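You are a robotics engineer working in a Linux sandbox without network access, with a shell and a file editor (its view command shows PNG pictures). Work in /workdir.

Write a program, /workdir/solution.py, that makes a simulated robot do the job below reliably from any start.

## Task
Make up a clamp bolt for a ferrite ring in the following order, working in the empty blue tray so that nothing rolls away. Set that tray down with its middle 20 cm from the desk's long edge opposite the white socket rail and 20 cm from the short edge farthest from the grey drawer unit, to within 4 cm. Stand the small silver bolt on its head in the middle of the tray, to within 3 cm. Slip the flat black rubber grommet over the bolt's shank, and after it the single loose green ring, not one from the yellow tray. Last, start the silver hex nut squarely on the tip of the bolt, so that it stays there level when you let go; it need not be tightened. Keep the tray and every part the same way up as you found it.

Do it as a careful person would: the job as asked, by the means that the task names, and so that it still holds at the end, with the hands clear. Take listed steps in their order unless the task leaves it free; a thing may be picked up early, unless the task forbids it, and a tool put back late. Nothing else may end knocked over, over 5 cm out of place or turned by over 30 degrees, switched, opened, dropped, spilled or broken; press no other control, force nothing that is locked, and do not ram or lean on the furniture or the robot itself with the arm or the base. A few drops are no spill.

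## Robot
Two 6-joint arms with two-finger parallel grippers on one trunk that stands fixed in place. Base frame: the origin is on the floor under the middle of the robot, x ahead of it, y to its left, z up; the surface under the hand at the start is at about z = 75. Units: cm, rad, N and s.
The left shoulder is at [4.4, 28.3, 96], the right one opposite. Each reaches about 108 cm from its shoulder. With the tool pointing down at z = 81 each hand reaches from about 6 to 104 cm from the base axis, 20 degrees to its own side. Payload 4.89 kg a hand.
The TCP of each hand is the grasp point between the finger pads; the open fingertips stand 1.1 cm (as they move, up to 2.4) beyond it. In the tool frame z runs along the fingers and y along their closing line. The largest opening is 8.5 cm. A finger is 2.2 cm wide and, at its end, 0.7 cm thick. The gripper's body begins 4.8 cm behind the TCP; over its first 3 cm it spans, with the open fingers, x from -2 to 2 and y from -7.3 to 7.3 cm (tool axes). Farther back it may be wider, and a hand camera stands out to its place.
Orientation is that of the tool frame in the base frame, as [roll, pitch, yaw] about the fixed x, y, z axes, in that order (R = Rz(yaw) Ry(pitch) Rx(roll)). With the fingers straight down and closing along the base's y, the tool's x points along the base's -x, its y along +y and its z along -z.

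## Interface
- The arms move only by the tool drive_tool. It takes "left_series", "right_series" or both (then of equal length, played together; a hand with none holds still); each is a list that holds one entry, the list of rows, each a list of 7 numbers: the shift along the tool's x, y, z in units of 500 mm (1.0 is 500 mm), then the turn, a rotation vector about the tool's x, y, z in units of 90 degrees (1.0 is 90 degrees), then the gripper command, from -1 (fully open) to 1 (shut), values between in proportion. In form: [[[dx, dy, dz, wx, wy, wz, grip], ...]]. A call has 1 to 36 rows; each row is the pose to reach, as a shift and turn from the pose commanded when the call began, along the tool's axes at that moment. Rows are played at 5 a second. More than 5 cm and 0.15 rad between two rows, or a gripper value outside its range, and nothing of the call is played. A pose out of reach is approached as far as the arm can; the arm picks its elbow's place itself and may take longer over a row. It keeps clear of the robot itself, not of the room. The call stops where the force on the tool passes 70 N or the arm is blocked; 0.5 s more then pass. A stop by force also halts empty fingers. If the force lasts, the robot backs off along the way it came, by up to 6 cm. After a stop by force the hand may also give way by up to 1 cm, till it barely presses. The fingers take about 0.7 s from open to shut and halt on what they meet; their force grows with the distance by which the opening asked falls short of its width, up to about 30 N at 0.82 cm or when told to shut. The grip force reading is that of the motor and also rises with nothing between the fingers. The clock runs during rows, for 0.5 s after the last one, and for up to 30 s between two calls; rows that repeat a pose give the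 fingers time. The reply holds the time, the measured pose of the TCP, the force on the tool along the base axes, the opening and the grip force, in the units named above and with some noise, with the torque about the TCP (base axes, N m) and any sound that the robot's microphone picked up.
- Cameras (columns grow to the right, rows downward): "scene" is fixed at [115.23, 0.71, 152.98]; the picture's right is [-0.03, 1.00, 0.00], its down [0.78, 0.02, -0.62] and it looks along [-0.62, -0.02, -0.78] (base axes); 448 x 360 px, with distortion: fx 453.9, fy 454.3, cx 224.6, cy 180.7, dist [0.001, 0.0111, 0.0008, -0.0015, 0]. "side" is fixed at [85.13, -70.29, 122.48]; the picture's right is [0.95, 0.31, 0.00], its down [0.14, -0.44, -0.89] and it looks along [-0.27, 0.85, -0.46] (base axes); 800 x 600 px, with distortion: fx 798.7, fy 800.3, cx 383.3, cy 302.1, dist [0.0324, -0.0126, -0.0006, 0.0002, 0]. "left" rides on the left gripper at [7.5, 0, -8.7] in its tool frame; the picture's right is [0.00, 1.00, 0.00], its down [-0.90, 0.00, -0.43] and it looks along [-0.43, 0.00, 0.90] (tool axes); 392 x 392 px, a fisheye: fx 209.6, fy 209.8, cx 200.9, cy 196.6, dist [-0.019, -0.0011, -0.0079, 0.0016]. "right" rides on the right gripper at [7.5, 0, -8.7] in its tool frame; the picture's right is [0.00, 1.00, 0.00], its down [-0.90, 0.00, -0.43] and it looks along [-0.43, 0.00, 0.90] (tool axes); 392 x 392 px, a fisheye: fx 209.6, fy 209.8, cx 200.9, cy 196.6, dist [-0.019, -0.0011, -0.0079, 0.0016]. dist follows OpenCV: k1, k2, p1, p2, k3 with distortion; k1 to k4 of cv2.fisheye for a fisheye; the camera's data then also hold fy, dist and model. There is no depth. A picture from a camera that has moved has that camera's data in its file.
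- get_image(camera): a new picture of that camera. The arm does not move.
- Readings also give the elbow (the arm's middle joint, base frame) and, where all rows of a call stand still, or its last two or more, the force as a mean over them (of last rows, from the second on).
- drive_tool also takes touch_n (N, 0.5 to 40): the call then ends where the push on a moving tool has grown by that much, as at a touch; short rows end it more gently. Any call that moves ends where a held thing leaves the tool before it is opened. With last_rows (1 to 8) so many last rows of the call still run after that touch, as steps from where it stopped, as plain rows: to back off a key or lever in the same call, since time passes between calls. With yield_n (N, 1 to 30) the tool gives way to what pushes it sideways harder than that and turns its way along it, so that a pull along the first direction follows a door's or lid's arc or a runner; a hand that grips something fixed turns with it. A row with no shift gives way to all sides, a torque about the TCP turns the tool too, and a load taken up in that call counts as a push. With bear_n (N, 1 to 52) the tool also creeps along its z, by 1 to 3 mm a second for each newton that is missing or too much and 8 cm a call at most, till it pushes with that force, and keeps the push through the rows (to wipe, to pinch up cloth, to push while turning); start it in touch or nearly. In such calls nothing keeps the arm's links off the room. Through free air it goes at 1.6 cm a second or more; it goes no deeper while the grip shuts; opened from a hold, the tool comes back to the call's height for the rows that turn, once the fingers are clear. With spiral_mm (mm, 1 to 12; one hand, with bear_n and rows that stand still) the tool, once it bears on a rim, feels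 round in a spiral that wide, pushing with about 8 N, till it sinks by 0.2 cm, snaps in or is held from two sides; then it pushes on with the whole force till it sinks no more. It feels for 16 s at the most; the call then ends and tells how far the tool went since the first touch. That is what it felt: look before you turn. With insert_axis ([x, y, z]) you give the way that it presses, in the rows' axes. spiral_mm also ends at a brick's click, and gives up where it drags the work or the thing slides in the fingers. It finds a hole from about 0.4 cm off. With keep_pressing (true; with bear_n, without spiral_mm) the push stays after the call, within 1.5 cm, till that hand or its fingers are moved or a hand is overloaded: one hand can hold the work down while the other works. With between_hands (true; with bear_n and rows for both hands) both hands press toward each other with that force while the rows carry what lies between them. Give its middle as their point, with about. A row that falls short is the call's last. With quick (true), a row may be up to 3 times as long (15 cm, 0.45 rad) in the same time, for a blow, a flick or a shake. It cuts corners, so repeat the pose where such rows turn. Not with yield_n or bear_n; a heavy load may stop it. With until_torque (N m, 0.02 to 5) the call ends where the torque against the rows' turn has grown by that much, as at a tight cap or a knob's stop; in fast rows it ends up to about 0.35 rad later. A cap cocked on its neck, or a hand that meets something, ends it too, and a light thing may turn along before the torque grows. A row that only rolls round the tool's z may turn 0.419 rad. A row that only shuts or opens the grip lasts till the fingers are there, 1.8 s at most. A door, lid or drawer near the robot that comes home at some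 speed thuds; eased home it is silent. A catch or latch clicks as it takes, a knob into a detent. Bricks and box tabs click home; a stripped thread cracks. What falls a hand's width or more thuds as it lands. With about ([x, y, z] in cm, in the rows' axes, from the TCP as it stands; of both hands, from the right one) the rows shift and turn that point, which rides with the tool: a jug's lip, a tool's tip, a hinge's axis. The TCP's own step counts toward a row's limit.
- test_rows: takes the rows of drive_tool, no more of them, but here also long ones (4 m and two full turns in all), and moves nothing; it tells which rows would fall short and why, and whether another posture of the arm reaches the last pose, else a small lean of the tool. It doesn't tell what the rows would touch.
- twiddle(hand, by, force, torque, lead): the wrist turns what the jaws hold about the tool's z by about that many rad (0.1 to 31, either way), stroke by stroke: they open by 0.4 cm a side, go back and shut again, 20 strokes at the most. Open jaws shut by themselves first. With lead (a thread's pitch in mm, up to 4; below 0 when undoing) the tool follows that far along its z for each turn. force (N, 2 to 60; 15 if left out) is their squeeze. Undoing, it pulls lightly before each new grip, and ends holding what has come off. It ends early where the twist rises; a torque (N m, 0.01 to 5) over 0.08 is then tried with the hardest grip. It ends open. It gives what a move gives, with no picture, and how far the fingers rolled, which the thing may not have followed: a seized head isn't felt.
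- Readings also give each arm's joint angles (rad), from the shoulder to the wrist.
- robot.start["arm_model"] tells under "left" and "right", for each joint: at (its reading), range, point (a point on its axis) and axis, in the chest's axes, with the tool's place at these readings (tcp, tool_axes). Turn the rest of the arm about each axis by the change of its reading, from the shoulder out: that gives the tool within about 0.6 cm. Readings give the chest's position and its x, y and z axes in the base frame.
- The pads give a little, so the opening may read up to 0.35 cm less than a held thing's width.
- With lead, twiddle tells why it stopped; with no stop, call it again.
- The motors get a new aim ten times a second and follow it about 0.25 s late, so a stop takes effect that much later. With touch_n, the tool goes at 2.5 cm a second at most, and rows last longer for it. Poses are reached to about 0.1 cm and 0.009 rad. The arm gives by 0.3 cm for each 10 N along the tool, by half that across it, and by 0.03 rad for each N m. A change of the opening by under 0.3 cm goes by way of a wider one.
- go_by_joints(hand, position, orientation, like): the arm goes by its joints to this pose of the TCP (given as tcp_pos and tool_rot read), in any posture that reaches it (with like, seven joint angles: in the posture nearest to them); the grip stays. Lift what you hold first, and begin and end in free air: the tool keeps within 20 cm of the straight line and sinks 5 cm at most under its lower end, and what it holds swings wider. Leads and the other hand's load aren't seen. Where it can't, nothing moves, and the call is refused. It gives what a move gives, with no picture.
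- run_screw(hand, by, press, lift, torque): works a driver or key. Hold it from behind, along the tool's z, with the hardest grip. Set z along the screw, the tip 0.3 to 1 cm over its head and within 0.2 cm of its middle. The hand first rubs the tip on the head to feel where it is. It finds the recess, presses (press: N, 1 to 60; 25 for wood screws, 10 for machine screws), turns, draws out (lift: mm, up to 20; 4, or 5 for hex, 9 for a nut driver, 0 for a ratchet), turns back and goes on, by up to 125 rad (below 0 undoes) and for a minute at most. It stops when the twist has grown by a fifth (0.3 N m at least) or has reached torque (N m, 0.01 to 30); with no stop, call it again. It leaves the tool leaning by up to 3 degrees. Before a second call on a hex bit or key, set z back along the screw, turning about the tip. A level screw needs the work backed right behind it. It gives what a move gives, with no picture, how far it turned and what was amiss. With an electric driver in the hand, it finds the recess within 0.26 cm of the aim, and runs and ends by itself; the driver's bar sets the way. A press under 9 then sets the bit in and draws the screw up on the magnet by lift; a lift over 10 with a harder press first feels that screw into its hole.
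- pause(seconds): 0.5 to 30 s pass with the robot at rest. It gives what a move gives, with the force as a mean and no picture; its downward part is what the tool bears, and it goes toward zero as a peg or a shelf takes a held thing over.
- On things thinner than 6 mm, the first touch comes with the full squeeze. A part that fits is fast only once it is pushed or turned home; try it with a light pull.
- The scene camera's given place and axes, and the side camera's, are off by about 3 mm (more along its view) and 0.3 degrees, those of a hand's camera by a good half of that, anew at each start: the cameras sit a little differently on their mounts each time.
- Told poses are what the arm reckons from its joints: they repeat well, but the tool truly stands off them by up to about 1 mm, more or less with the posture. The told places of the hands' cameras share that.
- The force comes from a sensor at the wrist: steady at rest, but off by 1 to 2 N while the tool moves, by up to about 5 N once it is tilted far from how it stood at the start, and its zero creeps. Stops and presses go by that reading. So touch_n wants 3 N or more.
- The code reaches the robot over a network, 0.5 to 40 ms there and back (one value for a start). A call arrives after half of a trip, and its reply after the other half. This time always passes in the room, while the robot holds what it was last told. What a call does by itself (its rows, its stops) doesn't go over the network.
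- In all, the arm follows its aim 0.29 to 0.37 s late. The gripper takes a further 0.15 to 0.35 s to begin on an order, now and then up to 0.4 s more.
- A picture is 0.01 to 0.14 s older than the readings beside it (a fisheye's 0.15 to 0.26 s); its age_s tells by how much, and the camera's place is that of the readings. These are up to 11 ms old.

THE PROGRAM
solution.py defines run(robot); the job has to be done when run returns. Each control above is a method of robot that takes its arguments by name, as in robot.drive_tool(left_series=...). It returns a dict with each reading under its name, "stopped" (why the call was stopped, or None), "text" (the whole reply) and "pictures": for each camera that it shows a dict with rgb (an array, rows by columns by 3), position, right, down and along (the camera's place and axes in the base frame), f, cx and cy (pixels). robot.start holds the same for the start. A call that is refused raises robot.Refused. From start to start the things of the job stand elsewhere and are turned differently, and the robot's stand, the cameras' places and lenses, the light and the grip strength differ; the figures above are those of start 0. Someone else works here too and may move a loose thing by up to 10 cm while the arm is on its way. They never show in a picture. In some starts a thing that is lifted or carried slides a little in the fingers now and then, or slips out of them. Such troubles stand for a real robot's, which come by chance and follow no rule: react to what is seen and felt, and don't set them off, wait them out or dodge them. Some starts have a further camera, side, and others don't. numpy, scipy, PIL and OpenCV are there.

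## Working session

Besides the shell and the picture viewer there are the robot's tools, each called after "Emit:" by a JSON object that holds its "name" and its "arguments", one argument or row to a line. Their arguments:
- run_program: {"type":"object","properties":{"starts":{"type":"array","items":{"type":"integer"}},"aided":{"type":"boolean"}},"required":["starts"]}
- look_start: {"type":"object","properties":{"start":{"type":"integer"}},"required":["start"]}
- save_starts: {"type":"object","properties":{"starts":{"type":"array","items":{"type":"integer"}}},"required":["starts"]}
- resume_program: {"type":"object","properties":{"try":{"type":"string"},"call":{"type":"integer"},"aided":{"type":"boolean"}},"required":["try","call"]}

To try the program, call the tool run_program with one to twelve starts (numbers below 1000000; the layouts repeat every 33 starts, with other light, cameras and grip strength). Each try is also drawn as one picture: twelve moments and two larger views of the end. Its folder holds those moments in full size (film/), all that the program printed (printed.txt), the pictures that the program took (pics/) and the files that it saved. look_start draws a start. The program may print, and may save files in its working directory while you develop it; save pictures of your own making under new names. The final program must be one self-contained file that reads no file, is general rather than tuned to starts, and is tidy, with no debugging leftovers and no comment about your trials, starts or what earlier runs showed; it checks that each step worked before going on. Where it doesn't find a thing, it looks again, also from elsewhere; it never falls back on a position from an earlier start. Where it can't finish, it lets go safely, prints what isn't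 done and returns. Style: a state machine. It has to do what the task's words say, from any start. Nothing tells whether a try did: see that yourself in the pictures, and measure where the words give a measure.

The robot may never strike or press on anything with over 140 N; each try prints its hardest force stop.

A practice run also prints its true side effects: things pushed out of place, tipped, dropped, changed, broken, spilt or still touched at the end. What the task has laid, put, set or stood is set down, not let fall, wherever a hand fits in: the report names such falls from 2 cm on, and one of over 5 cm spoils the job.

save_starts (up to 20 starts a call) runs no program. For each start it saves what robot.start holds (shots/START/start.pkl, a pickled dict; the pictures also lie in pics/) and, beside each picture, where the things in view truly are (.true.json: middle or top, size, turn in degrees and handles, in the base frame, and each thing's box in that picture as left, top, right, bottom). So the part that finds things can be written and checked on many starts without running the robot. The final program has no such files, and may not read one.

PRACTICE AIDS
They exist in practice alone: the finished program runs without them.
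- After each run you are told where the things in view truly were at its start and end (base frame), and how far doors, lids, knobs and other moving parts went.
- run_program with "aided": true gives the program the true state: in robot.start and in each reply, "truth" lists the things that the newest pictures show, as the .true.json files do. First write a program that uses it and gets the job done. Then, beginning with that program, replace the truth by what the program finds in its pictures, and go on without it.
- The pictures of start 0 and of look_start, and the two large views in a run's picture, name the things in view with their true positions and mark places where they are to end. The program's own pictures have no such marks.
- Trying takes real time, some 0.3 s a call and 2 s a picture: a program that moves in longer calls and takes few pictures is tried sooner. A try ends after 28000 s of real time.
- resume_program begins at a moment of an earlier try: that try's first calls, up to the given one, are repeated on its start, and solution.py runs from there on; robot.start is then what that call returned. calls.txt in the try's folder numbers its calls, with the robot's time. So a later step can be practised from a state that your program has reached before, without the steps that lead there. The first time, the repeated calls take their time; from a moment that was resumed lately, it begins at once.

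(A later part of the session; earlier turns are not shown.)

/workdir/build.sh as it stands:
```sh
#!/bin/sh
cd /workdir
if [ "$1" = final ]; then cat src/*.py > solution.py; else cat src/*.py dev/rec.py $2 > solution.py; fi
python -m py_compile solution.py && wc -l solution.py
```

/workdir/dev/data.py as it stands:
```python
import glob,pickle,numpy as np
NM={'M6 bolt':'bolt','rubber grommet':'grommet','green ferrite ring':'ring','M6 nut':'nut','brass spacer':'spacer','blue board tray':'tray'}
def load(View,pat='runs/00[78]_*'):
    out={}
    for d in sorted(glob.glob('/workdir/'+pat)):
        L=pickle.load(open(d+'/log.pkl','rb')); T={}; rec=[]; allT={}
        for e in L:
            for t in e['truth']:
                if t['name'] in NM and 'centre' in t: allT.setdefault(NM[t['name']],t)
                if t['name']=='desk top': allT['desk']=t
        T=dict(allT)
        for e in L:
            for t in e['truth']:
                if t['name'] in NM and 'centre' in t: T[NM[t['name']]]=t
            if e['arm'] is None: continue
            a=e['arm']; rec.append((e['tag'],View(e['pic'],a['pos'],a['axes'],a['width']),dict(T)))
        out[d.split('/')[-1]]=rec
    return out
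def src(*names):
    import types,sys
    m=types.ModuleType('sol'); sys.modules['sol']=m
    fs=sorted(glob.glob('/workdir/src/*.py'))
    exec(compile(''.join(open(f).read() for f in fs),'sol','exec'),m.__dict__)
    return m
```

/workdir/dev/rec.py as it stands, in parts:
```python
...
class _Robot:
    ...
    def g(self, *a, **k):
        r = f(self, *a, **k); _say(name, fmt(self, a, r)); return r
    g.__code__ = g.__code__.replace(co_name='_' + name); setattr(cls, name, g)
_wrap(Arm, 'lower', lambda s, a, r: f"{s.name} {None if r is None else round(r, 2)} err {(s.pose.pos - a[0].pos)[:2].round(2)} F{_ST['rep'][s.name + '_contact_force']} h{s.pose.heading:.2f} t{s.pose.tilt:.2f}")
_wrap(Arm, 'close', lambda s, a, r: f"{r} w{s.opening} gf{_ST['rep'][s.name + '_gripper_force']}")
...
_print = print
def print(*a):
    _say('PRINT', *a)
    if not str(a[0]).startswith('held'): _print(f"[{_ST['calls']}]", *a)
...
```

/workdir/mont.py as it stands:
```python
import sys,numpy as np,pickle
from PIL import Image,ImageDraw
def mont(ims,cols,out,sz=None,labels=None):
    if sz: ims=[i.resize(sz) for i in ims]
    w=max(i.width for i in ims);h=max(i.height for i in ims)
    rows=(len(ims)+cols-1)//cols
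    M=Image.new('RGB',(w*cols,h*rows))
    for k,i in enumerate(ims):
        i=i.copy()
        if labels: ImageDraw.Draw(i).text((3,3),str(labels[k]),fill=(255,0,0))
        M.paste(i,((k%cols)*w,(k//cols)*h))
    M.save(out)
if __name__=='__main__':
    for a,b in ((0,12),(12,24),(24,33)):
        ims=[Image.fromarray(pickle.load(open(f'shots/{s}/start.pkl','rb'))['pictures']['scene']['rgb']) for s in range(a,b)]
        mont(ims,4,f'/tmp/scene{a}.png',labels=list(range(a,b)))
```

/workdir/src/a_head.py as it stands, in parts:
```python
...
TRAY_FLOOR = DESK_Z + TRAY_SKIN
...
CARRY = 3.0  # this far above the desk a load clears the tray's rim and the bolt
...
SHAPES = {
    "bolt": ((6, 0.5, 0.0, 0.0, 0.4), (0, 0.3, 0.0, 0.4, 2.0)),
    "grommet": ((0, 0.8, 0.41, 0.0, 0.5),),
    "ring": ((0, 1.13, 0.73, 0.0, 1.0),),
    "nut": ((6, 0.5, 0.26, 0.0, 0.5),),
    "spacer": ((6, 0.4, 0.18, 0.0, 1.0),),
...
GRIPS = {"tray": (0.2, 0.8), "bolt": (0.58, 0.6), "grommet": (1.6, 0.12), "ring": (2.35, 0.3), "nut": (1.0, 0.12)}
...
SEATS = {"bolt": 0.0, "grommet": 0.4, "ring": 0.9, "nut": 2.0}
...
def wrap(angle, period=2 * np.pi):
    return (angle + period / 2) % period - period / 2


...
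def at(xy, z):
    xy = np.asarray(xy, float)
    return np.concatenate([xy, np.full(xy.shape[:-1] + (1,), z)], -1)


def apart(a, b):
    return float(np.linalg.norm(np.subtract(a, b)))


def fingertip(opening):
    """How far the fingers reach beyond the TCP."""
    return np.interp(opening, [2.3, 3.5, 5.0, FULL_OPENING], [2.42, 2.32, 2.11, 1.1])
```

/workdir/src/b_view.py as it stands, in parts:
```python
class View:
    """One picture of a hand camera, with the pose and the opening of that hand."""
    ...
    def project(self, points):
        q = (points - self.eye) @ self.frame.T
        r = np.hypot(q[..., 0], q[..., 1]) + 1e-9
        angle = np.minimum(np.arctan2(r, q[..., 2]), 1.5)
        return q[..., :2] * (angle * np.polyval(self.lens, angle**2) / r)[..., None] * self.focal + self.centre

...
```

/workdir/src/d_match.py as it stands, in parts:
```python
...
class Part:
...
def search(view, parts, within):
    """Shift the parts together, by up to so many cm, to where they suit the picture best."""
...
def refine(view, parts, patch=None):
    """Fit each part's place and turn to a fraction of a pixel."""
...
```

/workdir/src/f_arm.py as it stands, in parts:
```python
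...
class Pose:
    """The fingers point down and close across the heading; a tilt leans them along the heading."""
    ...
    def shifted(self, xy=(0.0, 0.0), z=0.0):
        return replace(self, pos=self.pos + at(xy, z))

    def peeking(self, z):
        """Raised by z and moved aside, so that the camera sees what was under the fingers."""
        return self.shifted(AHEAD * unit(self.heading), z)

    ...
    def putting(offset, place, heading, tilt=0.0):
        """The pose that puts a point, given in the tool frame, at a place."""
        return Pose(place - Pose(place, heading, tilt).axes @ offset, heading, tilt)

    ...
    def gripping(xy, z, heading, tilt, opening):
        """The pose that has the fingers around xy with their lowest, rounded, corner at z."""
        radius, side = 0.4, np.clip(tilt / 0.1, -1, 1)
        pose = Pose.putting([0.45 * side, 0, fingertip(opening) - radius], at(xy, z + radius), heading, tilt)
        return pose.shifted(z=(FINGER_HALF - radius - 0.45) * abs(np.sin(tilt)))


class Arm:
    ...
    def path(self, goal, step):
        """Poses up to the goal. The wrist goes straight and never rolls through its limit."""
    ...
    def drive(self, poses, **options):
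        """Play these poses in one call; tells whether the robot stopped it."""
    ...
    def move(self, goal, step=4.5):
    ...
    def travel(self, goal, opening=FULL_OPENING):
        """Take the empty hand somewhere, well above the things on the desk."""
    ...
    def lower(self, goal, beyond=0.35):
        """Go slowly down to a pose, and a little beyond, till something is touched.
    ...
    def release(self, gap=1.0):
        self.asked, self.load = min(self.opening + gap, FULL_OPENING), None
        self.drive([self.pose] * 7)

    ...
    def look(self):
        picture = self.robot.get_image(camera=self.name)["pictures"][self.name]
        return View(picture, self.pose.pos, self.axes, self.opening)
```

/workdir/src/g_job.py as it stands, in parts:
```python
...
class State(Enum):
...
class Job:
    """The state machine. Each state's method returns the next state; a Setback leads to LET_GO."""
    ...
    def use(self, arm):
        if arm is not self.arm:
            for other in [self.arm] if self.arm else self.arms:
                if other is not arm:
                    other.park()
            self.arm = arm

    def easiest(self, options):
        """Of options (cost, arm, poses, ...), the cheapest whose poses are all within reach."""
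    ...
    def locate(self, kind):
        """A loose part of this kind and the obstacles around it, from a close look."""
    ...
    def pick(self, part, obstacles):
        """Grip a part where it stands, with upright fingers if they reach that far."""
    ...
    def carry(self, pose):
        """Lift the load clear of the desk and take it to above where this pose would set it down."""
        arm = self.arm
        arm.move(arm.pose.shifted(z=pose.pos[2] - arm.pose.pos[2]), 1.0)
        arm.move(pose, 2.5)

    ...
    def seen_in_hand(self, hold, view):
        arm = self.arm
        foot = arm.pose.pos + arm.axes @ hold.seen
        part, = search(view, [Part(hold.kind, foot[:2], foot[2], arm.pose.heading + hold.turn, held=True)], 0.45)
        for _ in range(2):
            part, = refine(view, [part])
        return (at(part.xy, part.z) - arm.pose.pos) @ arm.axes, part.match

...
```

```bash
cd /workdir; sed -n 1,45p runs/009_start0/trace.txt | cut -c1-200; echo; sed -n 1,45p runs/009_start30/trace.txt | cut -c1-200
```

```text
[3 5s] find_desk () -> SURVEY b(85.6,3.4,76.0) g(68.4,4.8,75.2) n(84.6,-18.5,75.2) r(82.4,-0.3,75.5) t(76.2,15.3,76.1)
[27 53s] survey () -> SET_TRAY b(85.6,3.4,76.0) g(68.4,4.8,75.2) n(84.6,-18.5,75.2) r(82.4,-0.3,75.5) t(76.2,15.3,76.1)
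[35 76s] lower left None err [-0.03  0.05] F[0.2, 0.3, 0.5] h1.03 t0.00
[36 78s] close True w0.2 gf24.1
[39 89s] lower left 0.0 err [0.03 0.02] F[0.4, 0.7, 0.6] h-0.01 t-0.00
[41 93s] set_tray () -> INSPECT b(85.6,3.4,76.0) g(68.4,4.8,75.2) n(84.6,-18.5,75.2) r(82.4,-0.3,75.5) t(63.3,-4.7,76.1)
[44 96s] inspect () -> STAND_BOLT b(85.6,3.4,76.0) g(68.4,4.8,75.2) n(84.6,-18.5,75.2) r(82.4,-0.3,75.5) t(63.3,-4.7,76.1)
[47 105s]   #15 stand_bolt/locate/look_at bolt(84.40,-18.65) m0.77
[47 105s]   #15 stand_bolt/locate/look_at nut(84.56,-18.69) m0.94
[50 114s]   #16 stand_bolt/locate/look_at bolt(85.56,3.25) m0.95
[50 114s]   #16 stand_bolt/locate/look_at nut(85.54,3.27) m0.79
[53 118s]   #17 stand_bolt/pick/measure bolt(85.64,3.28) m0.88
[55 124s] lower left -0.02 err [0.02 0.  ] F[0.2, 0.7, 0.6] h0.87 t-0.00
[58 127s]   #18 stand_bolt/pick/measure bolt(85.54,3.27) m0.80
[59 129s] close True w0.59 gf27.7
[62 140s] lower left 0.01 err [ 0.04 -0.03] F[-0.1, 0.7, 0.9] h-0.52 t-0.00
[64 144s] stand_bolt () -> INSPECT b(63.2,-4.9,76.2) g(68.4,4.8,75.2) n(84.6,-18.5,75.2) r(82.4,-0.3,75.5) t(63.3,-4.7,76.1)
[68 149s]   #19 inspect/look_at bolt(63.17,-4.94) m0.96
[68 149s] inspect () -> ADD_GROMMET b(63.2,-4.9,76.2) g(68.4,4.8,75.2) n(84.6,-18.5,75.2) r(82.4,-0.3,75.5) t(63.3,-4.7,76.1)
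[71 153s]   #20 mount/locate/look_at grommet(68.39,4.74) m0.95
[71 153s]   #20 mount/locate/look_at nut(68.21,4.76) m0.90
[74 157s]   #21 mount/pick/measure grommet(68.38,4.81) m0.95
[76 163s] lower left -0.01 err [-0.03 -0.01] F[0.6, 0.5, 1.0] h-1.22 t0.00
[79 166s]   #22 mount/pick/measure grommet(68.40,4.76) m0.95
[80 169s] close True w1.6 gf14.3
[82 170s]   #23 mount grommetH(68.44,4.63) m0.93
[82 170s]   #23 mount grommetH(68.44,4.63) m0.93
[85 176s]   #24 mount bolt(63.23,-4.98) m0.96
[85 176s]   #24 mount grommetH(66.12,-5.13) m0.97
[85 176s]   #24 mount grommetH(66.12,-5.13) m0.97
[85 176s] PRINT held grommet [ 0.009 -0.     2.592] [-0.043 -0.035  2.58 ] [-0.155 -0.06   2.58 ] [-0.145 -0.115  2.58 ] 0.9692923174307194
[90 183s] lower left 1.49 err [0.04 0.02] F[0.4, 0.3, 1.4] h-0.01 t-0.00
[90 183s] PRINT ADD_GROMMET: the grommet did not come down flat
[92 186s] lower left 2.68 err [0.01 0.06] F[0.6, 0.0, 1.5] h-0.01 t-0.00
[94 190s] let_go () -> INSPECT b(63.3,-4.8,76.2) g(63.2,-4.7,77.2,T41) n(84.6,-18.5,75.2) r(82.4,-0.3,75.5) t(63.3,-4.7,76.1)
[97 193s]   #25 inspect/look_at bolt(64.00,-5.02) m0.82
[97 193s] inspect () -> ADD_GROMMET b(63.3,-4.8,76.2) g(63.2,-4.7,77.2,T41) n(84.6,-18.5,75.2) r(82.4,-0.3,75.5) t(63.3,-4.7,76.1)
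[101 203s]   #26 mount/locate/look_at bolt(84.75,-8.66) m0.75
[101 203s]   #26 mount/locate/look_at nut(84.87,-8.75) m0.90
[128 256s]   #38 mount/locate/look_at bolt(105.01,-42.33) m0.78
[128 256s]   #38 mount/locate/look_at nut(104.98,-42.39) m0.56
[131 260s]   #39 mount/locate/look_at bolt(98.96,-47.06) m0.82
[131 260s]   #39 mount/locate/look_at nut(98.69,-47.26) m0.71
[133 265s]   #40 mount/locate/look_at bolt(83.37,-44.56) m0.77
[133 265s]   #40 mount/locate/look_at nut(84.36,-44.98) m0.71

[3 4s] find_desk () -> SURVEY b(82.0,13.9,76.0) g(80.2,3.3,75.2) n(76.4,-32.2,75.2) r(94.8,-6.6,75.5) t(88.8,26.7,76.1)
[27 52s] survey () -> SET_TRAY b(82.0,13.9,76.0) g(80.2,3.3,75.2) n(76.4,-32.2,75.2) r(94.8,-6.6,75.5) t(88.8,26.7,76.1)
[35 74s] lower left None err [0.03 0.04] F[0.5, -0.3, 0.3] h-0.24 t0.00
[36 76s] close True w0.21 gf16.4
[39 88s] lower left -0.05 err [0.   0.02] F[0.2, 0.2, 1.1] h-0.59 t0.00
[41 92s] set_tray () -> INSPECT b(82.0,13.9,76.0) g(80.2,3.3,75.2) n(76.4,-32.2,75.2) r(94.8,-6.6,75.5) t(63.7,-6.8,76.1)
[44 95s] inspect () -> STAND_BOLT b(82.0,13.9,76.0) g(80.2,3.3,75.2) n(76.4,-32.2,75.2) r(94.8,-6.6,75.5) t(63.7,-6.8,76.1)
[46 98s]   #15 stand_bolt/locate/look_at bolt(81.88,13.86) m0.95
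[46 98s]   #15 stand_bolt/locate/look_at nut(82.44,13.72) m0.70
[49 101s]   #16 stand_bolt/pick/measure bolt(81.97,14.22) m0.74
[51 107s] lower left -0.07 err [-0.01 -0.01] F[0.7, 0.1, 1.5] h-0.17 t-0.00
[54 110s]   #17 stand_bolt/pick/measure bolt(81.82,13.90) m0.83
[55 112s] close True w0.61 gf19.4
[58 123s] lower left -0.03 err [ 0.01 -0.03] F[0.5, 0.0, 0.6] h-0.53 t-0.00
[60 127s] stand_bolt () -> INSPECT b(63.7,-6.9,76.2) g(80.2,3.3,75.2) n(76.4,-32.2,75.2) r(94.8,-6.6,75.5) t(63.7,-6.8,76.1)
[64 132s]   #18 inspect/look_at bolt(63.62,-6.92) m0.91
[64 132s] inspect () -> ADD_GROMMET b(63.7,-6.9,76.2) g(80.2,3.3,75.2) n(76.4,-32.2,75.2) r(94.8,-6.6,75.5) t(63.7,-6.8,76.1)
[67 136s]   #19 mount/locate/look_at grommet(80.08,3.18) m0.94
[67 136s]   #19 mount/locate/look_at nut(79.84,3.12) m0.87
[70 139s]   #20 mount/pick/measure grommet(80.11,3.20) m0.92
[72 145s] lower left -0.06 err [-0.03 -0.03] F[0.0, 0.1, 0.8] h-0.35 t-0.01
[75 148s]   #21 mount/pick/measure grommet(80.07,3.19) m0.90
[76 150s] close True w1.64 gf13.7
[78 151s]   #22 mount grommetH(80.17,3.23) m0.92
[78 151s]   #22 mount grommetH(80.17,3.24) m0.92
[81 156s]   #23 mount bolt(63.61,-6.85) m0.91
[81 156s]   #23 mount grommetH(65.92,-8.49) m0.95
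[81 156s]   #23 mount grommetH(65.92,-8.50) m0.96
[81 156s] PRINT held grommet [-0.023 -0.     2.562] [ 0.011 -0.088  2.5  ] [-0.056 -0.005  2.5  ] [-0.071 -0.024  2.5  ] 0.9557987019727828
[86 164s] lower left 1.4 err [ 0.03 -0.02] F[-0.1, -0.3, 1.2] h-0.59 t0.00
[86 164s] PRINT ADD_GROMMET: the grommet did not come down flat
[88 166s] lower left 2.56 err [-0.02 -0.02] F[0.0, 0.5, 1.6] h-0.59 t0.00
[90 170s] let_go () -> INSPECT b(63.6,-6.9,76.2) g(63.6,-6.7,77.2,T37) n(76.4,-32.2,75.2) r(94.8,-6.6,75.5) t(63.7,-6.8,76.1)
[93 173s]   #24 inspect/look_at bolt(64.18,-6.99) m0.89
[93 173s] inspect () -> ADD_GROMMET b(63.6,-6.9,76.2) g(63.6,-6.7,77.2,T37) n(76.4,-32.2,75.2) r(94.8,-6.6,75.5) t(63.7,-6.8,76.1)
[119 223s]   #36 mount/locate/look_at spacer(84.34,-8.97) m0.98
[122 231s]   #37 mount/locate/look_at bolt(104.89,-40.96) m0.70
[122 231s]   #37 mount/locate/look_at nut(104.75,-42.41) m0.71
[125 235s]   #38 mount/locate/look_at bolt(98.63,-47.29) m0.56
[125 235s]   #38 mount/locate/look_at spacer(98.98,-47.59) m0.51
[145 283s]   #47 mount/locate/look_at bolt(91.04,-33.75) m0.73
[145 283s]   #47 mount/locate/look_at nut(91.41,-33.76) m0.71
[147 285s]   #48 mount/locate/look_at bolt(88.05,-36.77) m0.79
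[147 285s]   #48 mount/locate/look_at nut(88.30,-37.71) m0.65
[149 287s]   #49 mount/locate/look_at bolt(87.15,-40.18) m0.70
```

```bash
cd /workdir; cat > dev/fits.py <<'EOF'
import sys,pickle,numpy as np,cv2
sys.path.insert(0,'/workdir'); sys.path.insert(0,'/workdir/dev')
from mont import mont
from PIL import Image
import data
S=data.src()
def view(e): a=e['arm']; return S.View(e['pic'],a['pos'],a['axes'],a['width'])
def crop(e,parts=None,half=35,sc=5,draw=True,centre=None):
    v=view(e); parts=parts if parts is not None else [S.Part(**p) for f in e['fits'][:1] for p in f]
    c=v.project(S.at(parts[0].xy,parts[0].z+.6)).astype(int) if parts else np.array([200,200])
    if centre is not None: c=np.array(centre)
    im=np.array(Image.fromarray(v.rgb).crop((c[0]-half,c[1]-half,c[0]+half,c[1]+half)).resize((2*half*sc,)*2,Image.BICUBIC))
    for p in parts if draw else []:
        for sides,r,hole,foot,top in S.SHAPES[p.kind]:
            for rr,z,n in ((r,top,sides),(r,foot,sides),(hole,top,0)):
                if not rr: continue
                a=p.yaw+np.arange(n or 40)*2*np.pi/(n or 40); R=rr/np.cos(np.pi/n) if n else rr
                uv=(v.project(S.at(p.xy+R*np.stack([np.cos(a),np.sin(a)],1),p.z+z))-(c-half)+.5)*sc-.5
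                cv2.polylines(im,[np.int32(uv*16)],True,(255,0,0) if z==top else (255,255,0),1,cv2.LINE_AA,4)
    return Image.fromarray(im)
def show(items,cols=6,half=35,sc=4,draw=True,both=False):
    ims=[];lab=[]
    for run,idx in items:
        L=pickle.load(open(f'/workdir/runs/{run}/log.pkl','rb'))
        for i in idx:
            e=L[i]; seen=set()
            for f in e['fits'][::-1] or [[]]:
                key=bool(f and f[0].get('held'))
                if key in seen: continue
                seen.add(key)
                if not key and f: f=max([g for g in e['fits'] if not g[0].get('held')],key=lambda g:g[0]['match'])
                for d in ((False,True) if both else (draw,)):
                    ims.append(crop(e,[S.Part(**p) for p in f],half,sc,d)); lab.append(f"{run[4:]} #{i} {e['tag'][-14:]}")
    mont(ims,cols,'/tmp/v.png',labels=lab)
EOF
python -c "
import sys; sys.path.insert(0,'dev')
from fits import *
show([('009_start0',[21,22,23,24,25]),('009_start30',[20,21,22,23,24])],half=25,sc=6)"
```

```text
(no output)
```

View /tmp/v.png

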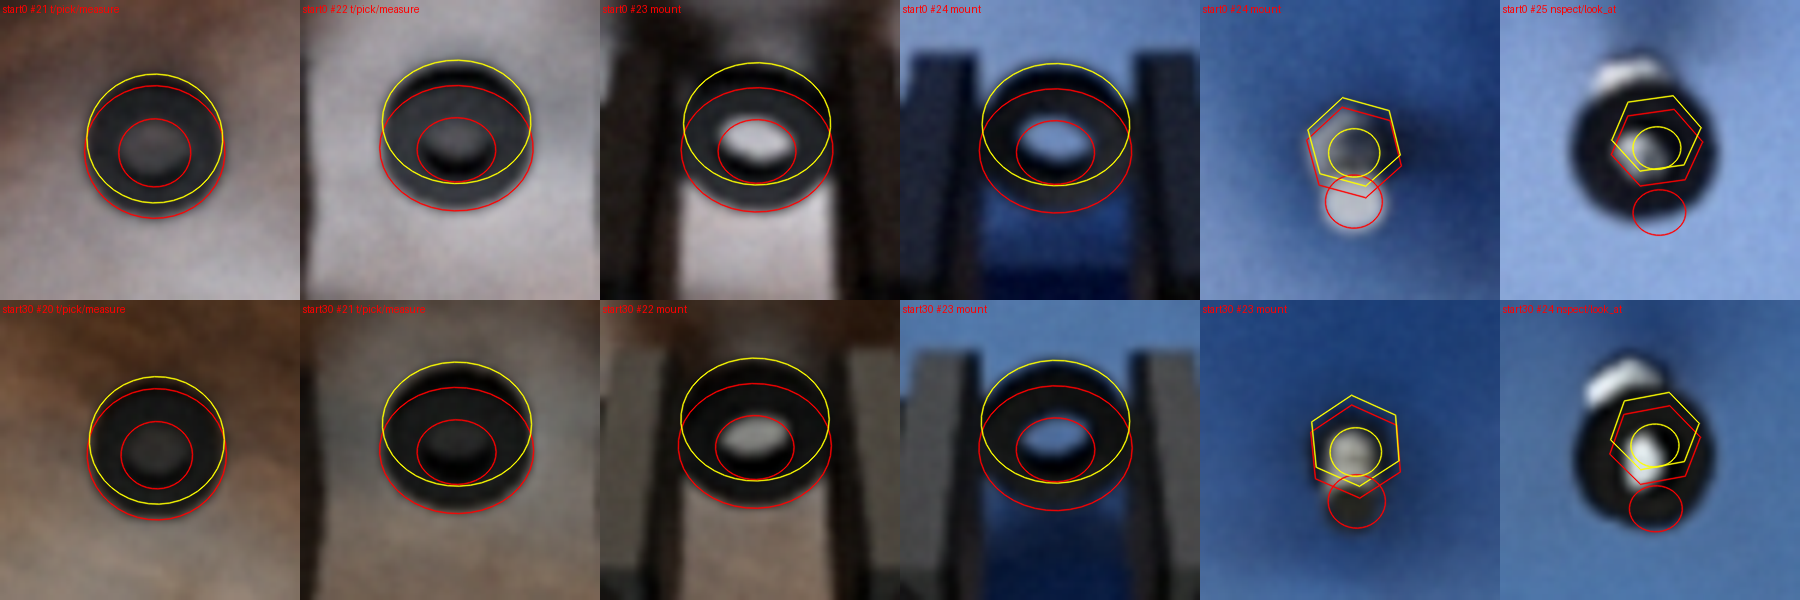

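```bash
cd /workdir; cat > dev/x1.py <<'EOF'
def _mount(self, kind):
    hold = self.pick(*self.locate(kind)); arm = self.arm
    arm.move(arm.pose.shifted(z=0.5), 1.0)
    seat = TRAY_FLOOR + SEATS[kind]
    _, front = self.easiest((0, arm, [Pose.putting(hold.offset, at(self.stack[0].xy, TRAY_FLOOR), heading).peeking(CARRY)]) for heading in (self.tray.yaw, self.tray.yaw + np.pi))
    self.carry(front); last=None
    for d in [(0,0),(.06,0),(-.06,0),(0,.06),(0,-.06),(.12,0),(-.12,0),(0,.12),(0,-.12),(.06,.06),(-.06,-.06),(.06,-.06),(-.06,.06),(0,0)]:
        view = arm.look()
        self.stack = refine(view, search(view, self.stack, 0.8))
        now, match = self.seen_in_hand(hold, view)
        b=self.stack[0].xy
        offset = np.array([hold.offset[0]+d[0], now[1]+d[1], hold.offset[2]])
        pose = Pose.putting(offset, at(b, seat), front.heading)
        for z in (0.9, 0.6, 0.35): arm.move(pose.shifted(z=1.6 + z))
        t=arm.lower(pose.shifted(z=0.9),0)
        _print('moved',None if last is None else ((at(b-last,0))@arm.axes)[:2].round(2),'|',d,'now',now.round(2),'touch',None if t is None else round(t+.9,2),'err',((arm.pose.pos-pose.pos)@arm.axes)[:2].round(2),_ST['rep'][arm.name+'_contact_force'],arm.opening,_T['bolt']['centre'],_T['bolt']['tilt'],_T['grommet']['centre'],_T['grommet']['tilt'])
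        last=b
        arm.look()
        arm.move(pose.shifted(z=2.4),0.5); arm.move(Pose.putting(hold.offset, at(b, TRAY_FLOOR), front.heading).peeking(CARRY),1)
    return State.GIVE_UP
Job.mount=_mount
EOF
./build.sh dev dev/x1.py
```

```text
1005 solution.py
```

Emit:
{"name": "run_program", "arguments": {
  "starts": [0,30],
  "aided": true
}}

```text
start 0: the program ran to its end; ended at 1295 s after 607 calls; force stops 0; side effects: none; picture: runs/010_start0/film.png
truly, at the start (base frame, cm): blue board tray middle [76.2, 15.3, 76.1], turned -121.0 degrees; desk top top [120.2, 21.2, 75.0], turned -135.0 degrees; M6 bolt middle [85.6, 3.4, 76.0], turned 61.0 degrees; blue board tray top [76.2, 15.3, 75.2], turned -121.0 degrees; rubber grommet middle [68.4, 4.8, 75.2], turned -36.0 degrees; green ferrite ring middle [82.4, -0.3, 75.5], turned -39.0 degrees; M6 nut middle [84.6, -18.5, 75.2], turned 61.0 degrees; green plug middle [83.6, -35.4, 75.3], turned -98.0 degrees; brass spacer middle [84.8, -8.6, 75.5], turned -135.0 degrees; transformer wire middle [85.6, -39.5, 75.3]; transformer wire middle [85.9, -39.5, 75.3]; driver dust cap middle [88.3, -37.3, 75.8], turned -43.0 degrees; gate transformer board middle [83.8, -44.4, 76.4], turned 40.0 degrees; driver board middle [90.8, -35.0, 76.0], turned 47.0 degrees; power bridge board middle [95.4, -40.6, 77.8], turned 45.0 degrees
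truly, at the end (base frame, cm): blue board tray middle [63.2, -4.7, 76.1], turned 179.0 degrees; desk top top [120.2, 21.2, 75.0], turned -135.0 degrees; M6 bolt middle [63.1, -4.8, 76.2], turned -18.0 degrees; blue board tray top [63.2, -4.7, 75.2], turned 179.0 degrees; rubber grommet middle [68.4, 4.8, 75.2], turned -36.0 degrees; green ferrite ring middle [82.4, -0.3, 75.5], turned -39.0 degrees; M6 nut middle [84.6, -18.5, 75.2], turned 61.0 degrees
truly, parts that move: bench supply voltage knob turns from 0 (shut) to 270 (open) degrees: 0 at the start, 0 to 0 on the way, 0 at the end; bench supply current limit knob turns from 0 (shut) to 270 (open) degrees: 135 at the start, 135 to 135 on the way, 135 at the end; bench supply power button slides from 0 (shut) to 2 (open) mm: -0 at the start, -0 to -0 on the way, -0 at the end; pulse rate knob turns from 0 (shut) to 270 (open) degrees: 0 at the start, 0 to 0 on the way, 0 at the end; yellow-ringed fibre plug's bayonet sleeve turns from 90 (shut) to 0 (open) degrees: 0 at the start, 0 to 0 on the way, -0 at the end; kit tester function knob turns from 0 (shut) to 270 (open) degrees: 0 at the start, 0 to 0 on the way, 0 at the end; plain fibre plug's bayonet sleeve turns from 90 (shut) to 0 (open) degrees: -0 at the start, -0 to -0 on the way, -0 at the end; pulse box power button slides from 0 (shut) to 2 (open) mm: -0 at the start, -0 to -0 on the way, -0 at the end
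[139] ADD_GROMMET: the grommet is nowhere to be seen
[235] ADD_GROMMET: the grommet is nowhere to be seen
[337] ADD_GROMMET: the grommet is nowhere to be seen
[416] ADD_GROMMET: the grommet is nowhere to be seen
[516] ADD_GROMMET: the grommet is nowhere to be seen
[600] ADD_GROMMET: the grommet is nowhere to be seen
[607] Not done: grommet, ring, nut
calls 607 pics 234 cpu 103

start 30: the program ran to its end; ended at 319 s after 203 calls; force stops 0; side effects: none; picture: runs/010_start30/film.png
truly, at the start (base frame, cm): blue board tray middle [88.8, 26.7, 76.1], turned 166.0 degrees; desk top top [120.2, 21.2, 75.0], turned -135.0 degrees; M6 bolt middle [82.0, 13.9, 76.0], turned -96.0 degrees; blue board tray top [88.8, 26.7, 75.2], turned 166.0 degrees; rubber grommet middle [80.2, 3.3, 75.2], turned 7.0 degrees; green ferrite ring middle [94.8, -6.6, 75.5], turned -143.0 degrees; M6 nut middle [76.4, -32.2, 75.2], turned -175.0 degrees; green plug middle [83.6, -35.4, 75.3], turned -98.0 degrees; gate transformer board middle [83.8, -44.4, 76.4], turned 40.0 degrees; transformer wire middle [85.6, -39.5, 75.3]; transformer wire middle [85.9, -39.4, 75.3]; blue plug middle [83.3, -48.8, 76.0], turned -131.0 degrees; driver dust cap middle [88.3, -37.3, 75.8], turned -43.0 degrees; driver board middle [90.9, -35.0, 76.0], turned 47.0 degrees; pulse rate knob middle [86.5, -49.9, 76.2], turned to 0.0 degrees (shut 0.0, open 270.0); brass spacer middle [84.4, -9.0, 75.5], turned -135.0 degrees
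truly, at the end (base frame, cm): blue board tray middle [63.8, -6.8, 76.1], turned 146.0 degrees; desk top top [120.2, 21.2, 75.0], turned -135.0 degrees; M6 bolt middle [63.7, -7.0, 76.2], turned -117.0 degrees; blue board tray top [63.8, -6.8, 75.2], turned 146.0 degrees; rubber grommet middle [64.5, -4.1, 75.5], turned -13.0 degrees; green ferrite ring middle [94.8, -6.6, 75.5], turned -143.0 degrees; M6 nut middle [76.4, -32.2, 75.2], turned -175.0 degrees; blue plug middle [83.3, -48.8, 76.0], turned -131.0 degrees
truly, parts that move: pulse rate knob turns from 0 (shut) to 270 (open) degrees: 0 at the start, 0 to 0 on the way, 0 at the end; bench supply voltage knob turns from 0 (shut) to 270 (open) degrees: 0 at the start, 0 to 0 on the way, 0 at the end; bench supply current limit knob turns from 0 (shut) to 270 (open) degrees: 135 at the start, 135 to 135 on the way, 135 at the end; bench supply power button slides from 0 (shut) to 2 (open) mm: -0 at the start, -0 to -0 on the way, -0 at the end; yellow-ringed fibre plug's bayonet sleeve turns from 90 (shut) to 0 (open) degrees: 0 at the start, 0 to 0 on the way, 0 at the end; pulse width knob turns from 0 (shut) to 270 (open) degrees: 0 at the start, 0 to 0 on the way, 0 at the end; kit tester function knob turns from 0 (shut) to 270 (open) degrees: 0 at the start, 0 to 0 on the way, 0 at the end
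moved None | (0, 0) now [-0.02 -0.02  2.5 ] touch 1.43 err [ 0.03 -0.07] [0.2, 0.6, 1.0] 1.6 [63.7, -6.9, 76.3] 1 [63.7, -6.8, 77.5] 5
moved [ 0.   -0.13] | (0.06, 0) now [-0.03 -0.02  2.5 ] touch None err [ 0.01 -0.  ] [0.1, 0.1, 0.7] 1.6 [63.7, -6.9, 76.2] 0 [63.7, -6.9, 77.0] 5
moved [-0.09 -0.02] | (-0.06, 0) now [ 0.01 -0.03  2.5 ] touch None err [0.01 0.05] [0.0, 0.2, -0.1] 1.6 [63.7, -6.9, 76.2] 0 [63.7, -6.8, 76.9] 5
moved [0.07 0.06] | (0, 0.06) now [0.   0.02 2.5 ] touch 1.36 err [-0.03 -0.02] [-0.2, 0.5, 2.1] 1.6 [63.7, -6.9, 76.2] 2 [63.7, -6.9, 77.5] 5
moved [-0.01 -0.11] | (0, -0.06) now [-0.04 -0.03  2.5 ] touch None err [-0.01  0.01] [0.6, 0.4, 0.4] 1.6 [63.8, -6.9, 76.2] 0 [63.8, -6.9, 77.0] 5
moved [-0.09  0.25] | (0.12, 0) now [-0.04  0.02  2.5 ] touch 1.41 err [ 0.04 -0.05] [0.3, -0.2, 1.2] 1.6 [63.7, -6.8, 76.3] 2 [63.9, -6.9, 77.5] 4
moved [ 0.11 -0.15] | (-0.12, 0) now [-0.01 -0.    2.5 ] touch 1.37 err [-0.03 -0.03] [0.4, 0.4, 1.6] 1.6 [63.7, -6.9, 76.2] 2 [63.6, -6.8, 77.5] 3
moved [-0.04  0.11] | (0, 0.12) now [-0.07  0.01  2.5 ] touch None err [-0.04 -0.02] [0.5, 0.1, 0.8] 1.6 [63.7, -6.9, 76.2] 0 [63.7, -6.9, 77.1] 3
moved [ 0.54 -0.21] | (0, -0.12) now [-0.01 -0.01  2.5 ] touch 1.38 err [-0.02 -0.03] [0.0, 0.2, 1.4] 1.6 [63.7, -6.9, 76.2] 1 [63.3, -6.6, 77.5] 3
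moved [-0.57  0.03] | (0.06, 0.06) now [-0.02 -0.03  2.5 ] touch 1.38 err [-0.03 -0.03] [-0.2, 0.4, 1.0] 1.6 [63.7, -7.0, 76.2] 0 [63.8, -7.1, 77.5] 3
moved [0.01 0.14] | (-0.06, -0.06) now [-0.02  0.01  2.5 ] touch 1.34 err [-0.    0.01] [0.1, 0.4, 1.1] 1.6 [63.8, -7.0, 76.2] 1 [63.8, -6.8, 77.5] 1
moved [-0.05 -0.03] | (0.06, -0.06) now [-0.07 -0.02  2.5 ] touch 1.35 err [-0.05 -0.02] [0.1, 0.5, 0.9] 1.6 [63.8, -7.0, 76.2] 1 [63.9, -6.9, 77.5] 2
moved [ 0.   -0.19] | (-0.06, 0.06) now [-0.06 -0.01  2.5 ] touch 1.34 err [0.03 0.01] [0.1, -0.1, 1.2] 1.6 [63.7, -6.9, 76.2] 1 [63.6, -7.0, 77.5] 2
moved [-0.    0.05] | (0, 0) now [-0.04 -0.02  2.5 ] touch None err [0.03 0.04] [0.7, 0.2, 0.5] 1.6 [63.7, -7.0, 76.2] 0 [63.7, -7.0, 77.0] 2
[203] Not done: grommet, ring, nut
calls 203 pics 50 cpu 12
```

```bash
cd /workdir; grep -n "mount\b" runs/010_start30/trace.txt | grep bolt | head -20 | cut -c1-100; grep -A12 "> ADD_GROMMET" runs/010_start0/trace.txt | head -14 | cut -c1-150
python -c "
import sys; sys.path.insert(0,'dev')
from fits import *
L=pickle.load(open('runs/010_start30/log.pkl','rb'))
ims=[];lab=[]
for i,e in enumerate(L):
    f=[g for g in e['fits'] if g[0]['kind']=='bolt']
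    if f and i>17 and len(ims)<20:
        for d in (False,True): ims.append(crop(e,[S.Part(**p) for p in f[0]],18,6,d)); lab.append(str(i))
L=pickle.load(open('runs/010_start0/log.pkl','rb'))
for i in (20,21,22,23):
    e=L[i]; ims.append(crop(e,[S.Part('grommet',np.array([68.4,4.8]))],18,6,False)); lab.append(str(i))
mont(ims,8,'/tmp/v.png',labels=lab)"
```

```text
[68 149s] inspect () -> ADD_GROMMET b(63.1,-4.8,76.2) g(68.4,4.8,75.2) n(84.6,-18.5,75.2) r(82.4,-0.3,75.5) t(63.2,-4.7,76.1)
[72 159s]   #20 locate/look_at bolt(84.73,-8.71) m0.76
[72 159s]   #20 locate/look_at nut(84.85,-8.79) m0.90
[72 159s]   #20 locate/look_at spacer(84.56,-8.82) m0.98
[74 162s]   #21 locate/look_at grommet(68.24,4.54) m0.76
[74 162s]   #21 locate/look_at nut(68.25,4.66) m0.83
[100 217s]   #33 locate/look_at grommet(68.27,4.53) m0.81
[100 217s]   #33 locate/look_at nut(68.33,4.65) m0.87
[120 265s]   #42 locate/look_at bolt(68.16,4.41) m0.72
[120 265s]   #42 locate/look_at grommet(68.30,4.52) m0.70
[120 265s]   #42 locate/look_at nut(68.25,4.70) m0.76
[123 272s]   #43 locate/look_at bolt(105.06,-41.06) m0.74
[123 272s]   #43 locate/look_at nut(105.03,-40.98) m0.63
--
```

View /tmp/v.png

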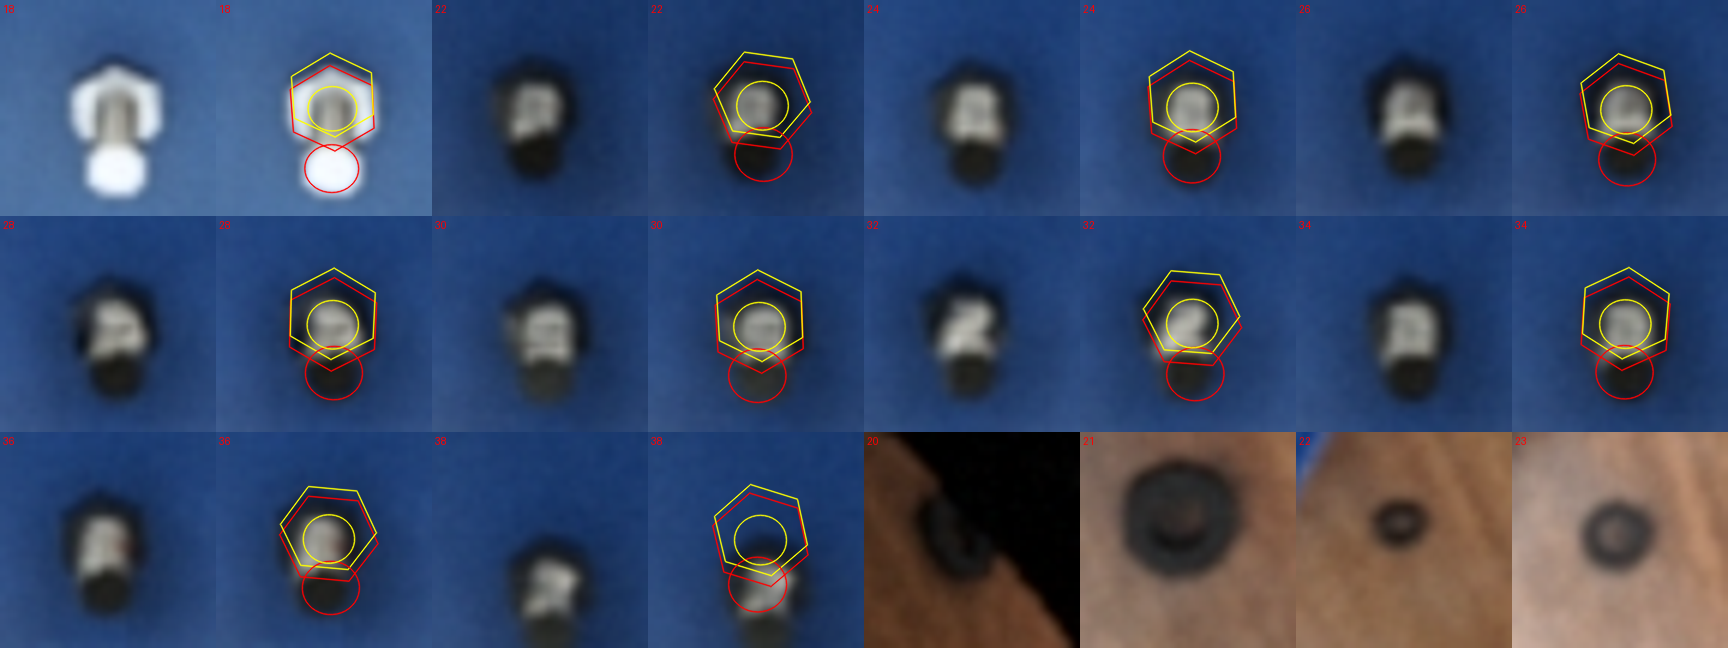

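```bash
cd /workdir; python -c "
import sys; sys.path.insert(0,'dev')
from fits import *
for run in ('010_start30','009_start0','009_start30'):
  L=pickle.load(open('runs/'+run+'/log.pkl','rb'))
  for i,e in enumerate(L):
    if 19<i<(34 if '010' in run else 25): print(run,i,e['tag'],e['arm']['pos'],e['T']['grommet']['centre'],e['T']['grommet']['tilt'],((np.array(e['T']['grommet']['centre'])-e['arm']['pos'])@e['arm']['axes']).round(2), e['T']['bolt']['centre'])
"
```

```text
010_start30 20 pick/measure [82.69  2.3  80.4 ] [80.2, 3.3, 75.2] 0 [2.68 0.11 5.2 ] [63.7, -6.9, 76.2]
010_start30 21 pick/measure [80.19  3.15 77.5 ] [80.2, 3.3, 75.2] 0 [0.04 0.15 2.3 ] [63.7, -6.9, 76.2]
010_start30 22  [65.98 -8.48 80.73] [66.0, -8.4, 78.6] 6 [0.03 0.07 2.13] [63.7, -6.9, 76.2]
010_start30 23  [63.66 -6.88 79.61] [63.7, -6.8, 77.5] 5 [0.02 0.1  2.11] [63.7, -6.9, 76.3]
010_start30 24  [65.96 -8.43 80.77] [66.0, -8.3, 78.7] 5 [0.04 0.12 2.07] [63.7, -6.9, 76.2]
010_start30 25  [63.69 -6.98 79.08] [63.7, -6.9, 77.0] 5 [0.04 0.08 2.08] [63.7, -6.9, 76.2]
010_start30 26  [65.88 -8.57 80.8 ] [65.9, -8.5, 78.7] 5 [0.02 0.07 2.1 ] [63.7, -6.9, 76.2]
010_start30 27  [63.69 -6.93 79.01] [63.7, -6.8, 76.9] 5 [0.06 0.11 2.11] [63.7, -6.9, 76.2]
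010_start30 28  [65.94 -8.63 80.82] [66.0, -8.5, 78.7] 5 [0.02 0.14 2.12] [63.7, -6.9, 76.2]
010_start30 29  [63.65 -7.05 79.54] [63.7, -6.9, 77.5] 5 [0.04 0.15 2.04] [63.7, -6.9, 76.2]
010_start30 30  [66.02 -8.45 80.75] [66.0, -8.4, 78.7] 5 [0.05 0.04 2.05] [63.7, -6.9, 76.2]
010_start30 31  [63.7  -6.96 79.04] [63.8, -6.9, 77.0] 5 [-0.05  0.1   2.04] [63.8, -6.9, 76.2]
010_start30 32  [65.87 -8.62 80.72] [65.9, -8.5, 78.6] 5 [0.06 0.1  2.12] [63.8, -6.9, 76.2]
010_start30 33  [63.86 -6.98 79.59] [63.9, -6.9, 77.5] 4 [0.02 0.09 2.09] [63.7, -6.8, 76.3]
009_start0 20 mount/locate/look_at [69.56  3.69 82.22] [68.4, 4.8, 75.2] 0 [1.49 0.63 7.02] [63.2, -4.9, 76.2]
009_start0 21 mount/pick/measure [69.37  2.11 80.35] [68.4, 4.8, 75.2] 0 [ 2.87 -0.    5.14] [63.2, -4.9, 76.2]
009_start0 22 mount/pick/measure [68.43  4.83 77.58] [68.4, 4.8, 75.2] 0 [-0.01 -0.04  2.38] [63.2, -4.9, 76.2]
009_start0 23 mount [68.44  4.78 78.05] [68.4, 4.8, 75.9] 6 [ 0.02 -0.04  2.15] [63.2, -4.9, 76.2]
009_start0 24 mount [65.98 -5.   80.82] [66.0, -5.0, 78.6] 6 [-0.02  0.01  2.22] [63.2, -4.9, 76.2]
009_start30 20 mount/pick/measure [82.69  2.2  80.4 ] [80.2, 3.3, 75.2] 0 [2.73 0.21 5.19] [63.7, -6.9, 76.2]
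009_start30 21 mount/pick/measure [80.12  3.27 77.5 ] [80.2, 3.3, 75.2] 0 [-0.07  0.06  2.3 ] [63.7, -6.9, 76.2]
009_start30 22 mount [80.13  3.26 78.  ] [80.2, 3.3, 75.9] 6 [-0.06  0.06  2.1 ] [63.7, -6.9, 76.2]
009_start30 23 mount [65.88 -8.45 80.74] [66.0, -8.4, 78.6] 6 [-0.08  0.1   2.14] [63.7, -6.9, 76.2]
009_start30 24 inspect/look_at [64.51 -7.39 80.86] [63.6, -6.7, 77.2] 37 [1.13 0.16 3.66] [63.6, -6.9, 76.2]
```

```bash
cd /workdir; cat > dev/x2.py <<'EOF'
def _go(self):
    arm=self.arms[0]; self.use(arm)
    for kind,variants in (('grommet',[(0.12,.55,0,1.4,0),(0.12,.55,.2,1.4,0),(0.12,.55,.4,1.4,0),(0.03,.55,0,1.4,0),(0.03,.55,.2,1.4,0),(0.12,.2,0,1.4,0),(0.12,.2,.2,1.4,0),(0.12,1.0,0,1.4,0),(0.12,.55,0,1.4,1),(0.12,.25,0.2,1.4,1),(0.03,.25,0.2,1.4,1),(0.25,.55,0.2,1.4,1),(0.25,.25,0.4,1.4,0)]),('nut',[(0.12,.55,0,1.4,0),(0.12,.25,0,1.4,1),(0.03,.55,0,1.4,0),(0.2,.55,0,1.4,1)])):
        w=GRIPS[kind][0]
        for h,sq,head,gap,slow in variants:
            xy=np.array(_T[kind]['centre'][:2]); op=w+gap
            if kind=='nut': head=wrap(np.radians(_T[kind]['yaw']),np.pi/3)
            pose=Pose.gripping(xy,75,head,0,op)
            if apart(arm.pose.pos,pose.pos)>5:
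                arm.travel(pose.shifted(z=3),op); arm.look(); xy=np.array(_T[kind]['centre'][:2]); pose=Pose.gripping(xy,75,head,0,op)
            arm.asked=op; arm.move(pose.shifted(z=1)); t=arm.lower(pose)
            arm.move(pose.shifted(z=t+h+.3)); arm.move(pose.shifted(z=t+h+2.42-fingertip(op)))
            z0=arm.pose.pos[2]
            if slow:
                for a in np.arange(op-.35,w-sq,-.35): arm.asked=a; arm.drive([arm.pose]*3)
            arm.asked=w-sq; arm.drive([arm.pose]*8); arm.look(); a=(_T[kind]['centre'][2],_T[kind]['tilt'])
            arm.move(arm.pose.shifted(z=1.0)); arm.look()
            _print(kind,(h,sq,round(head,2),gap,slow),'touch',round(t,2),'z',round(z0-77.42-t,2),'w',arm.opening,'gf',_ST['rep']['right_gripper_force'],a,'rel',((np.array(_T[kind]['centre'])-arm.pose.pos)@arm.axes).round(2),'tilt',_T[kind]['tilt'],'yaw',round(_T[kind]['yaw']-np.degrees(head)))
            arm.lower(pose); arm.release(); arm.move(arm.pose.shifted(z=1.0)); arm.look()
Job.run=_go
EOF
./build.sh dev dev/x2.py
```

```text
1004 solution.py
```

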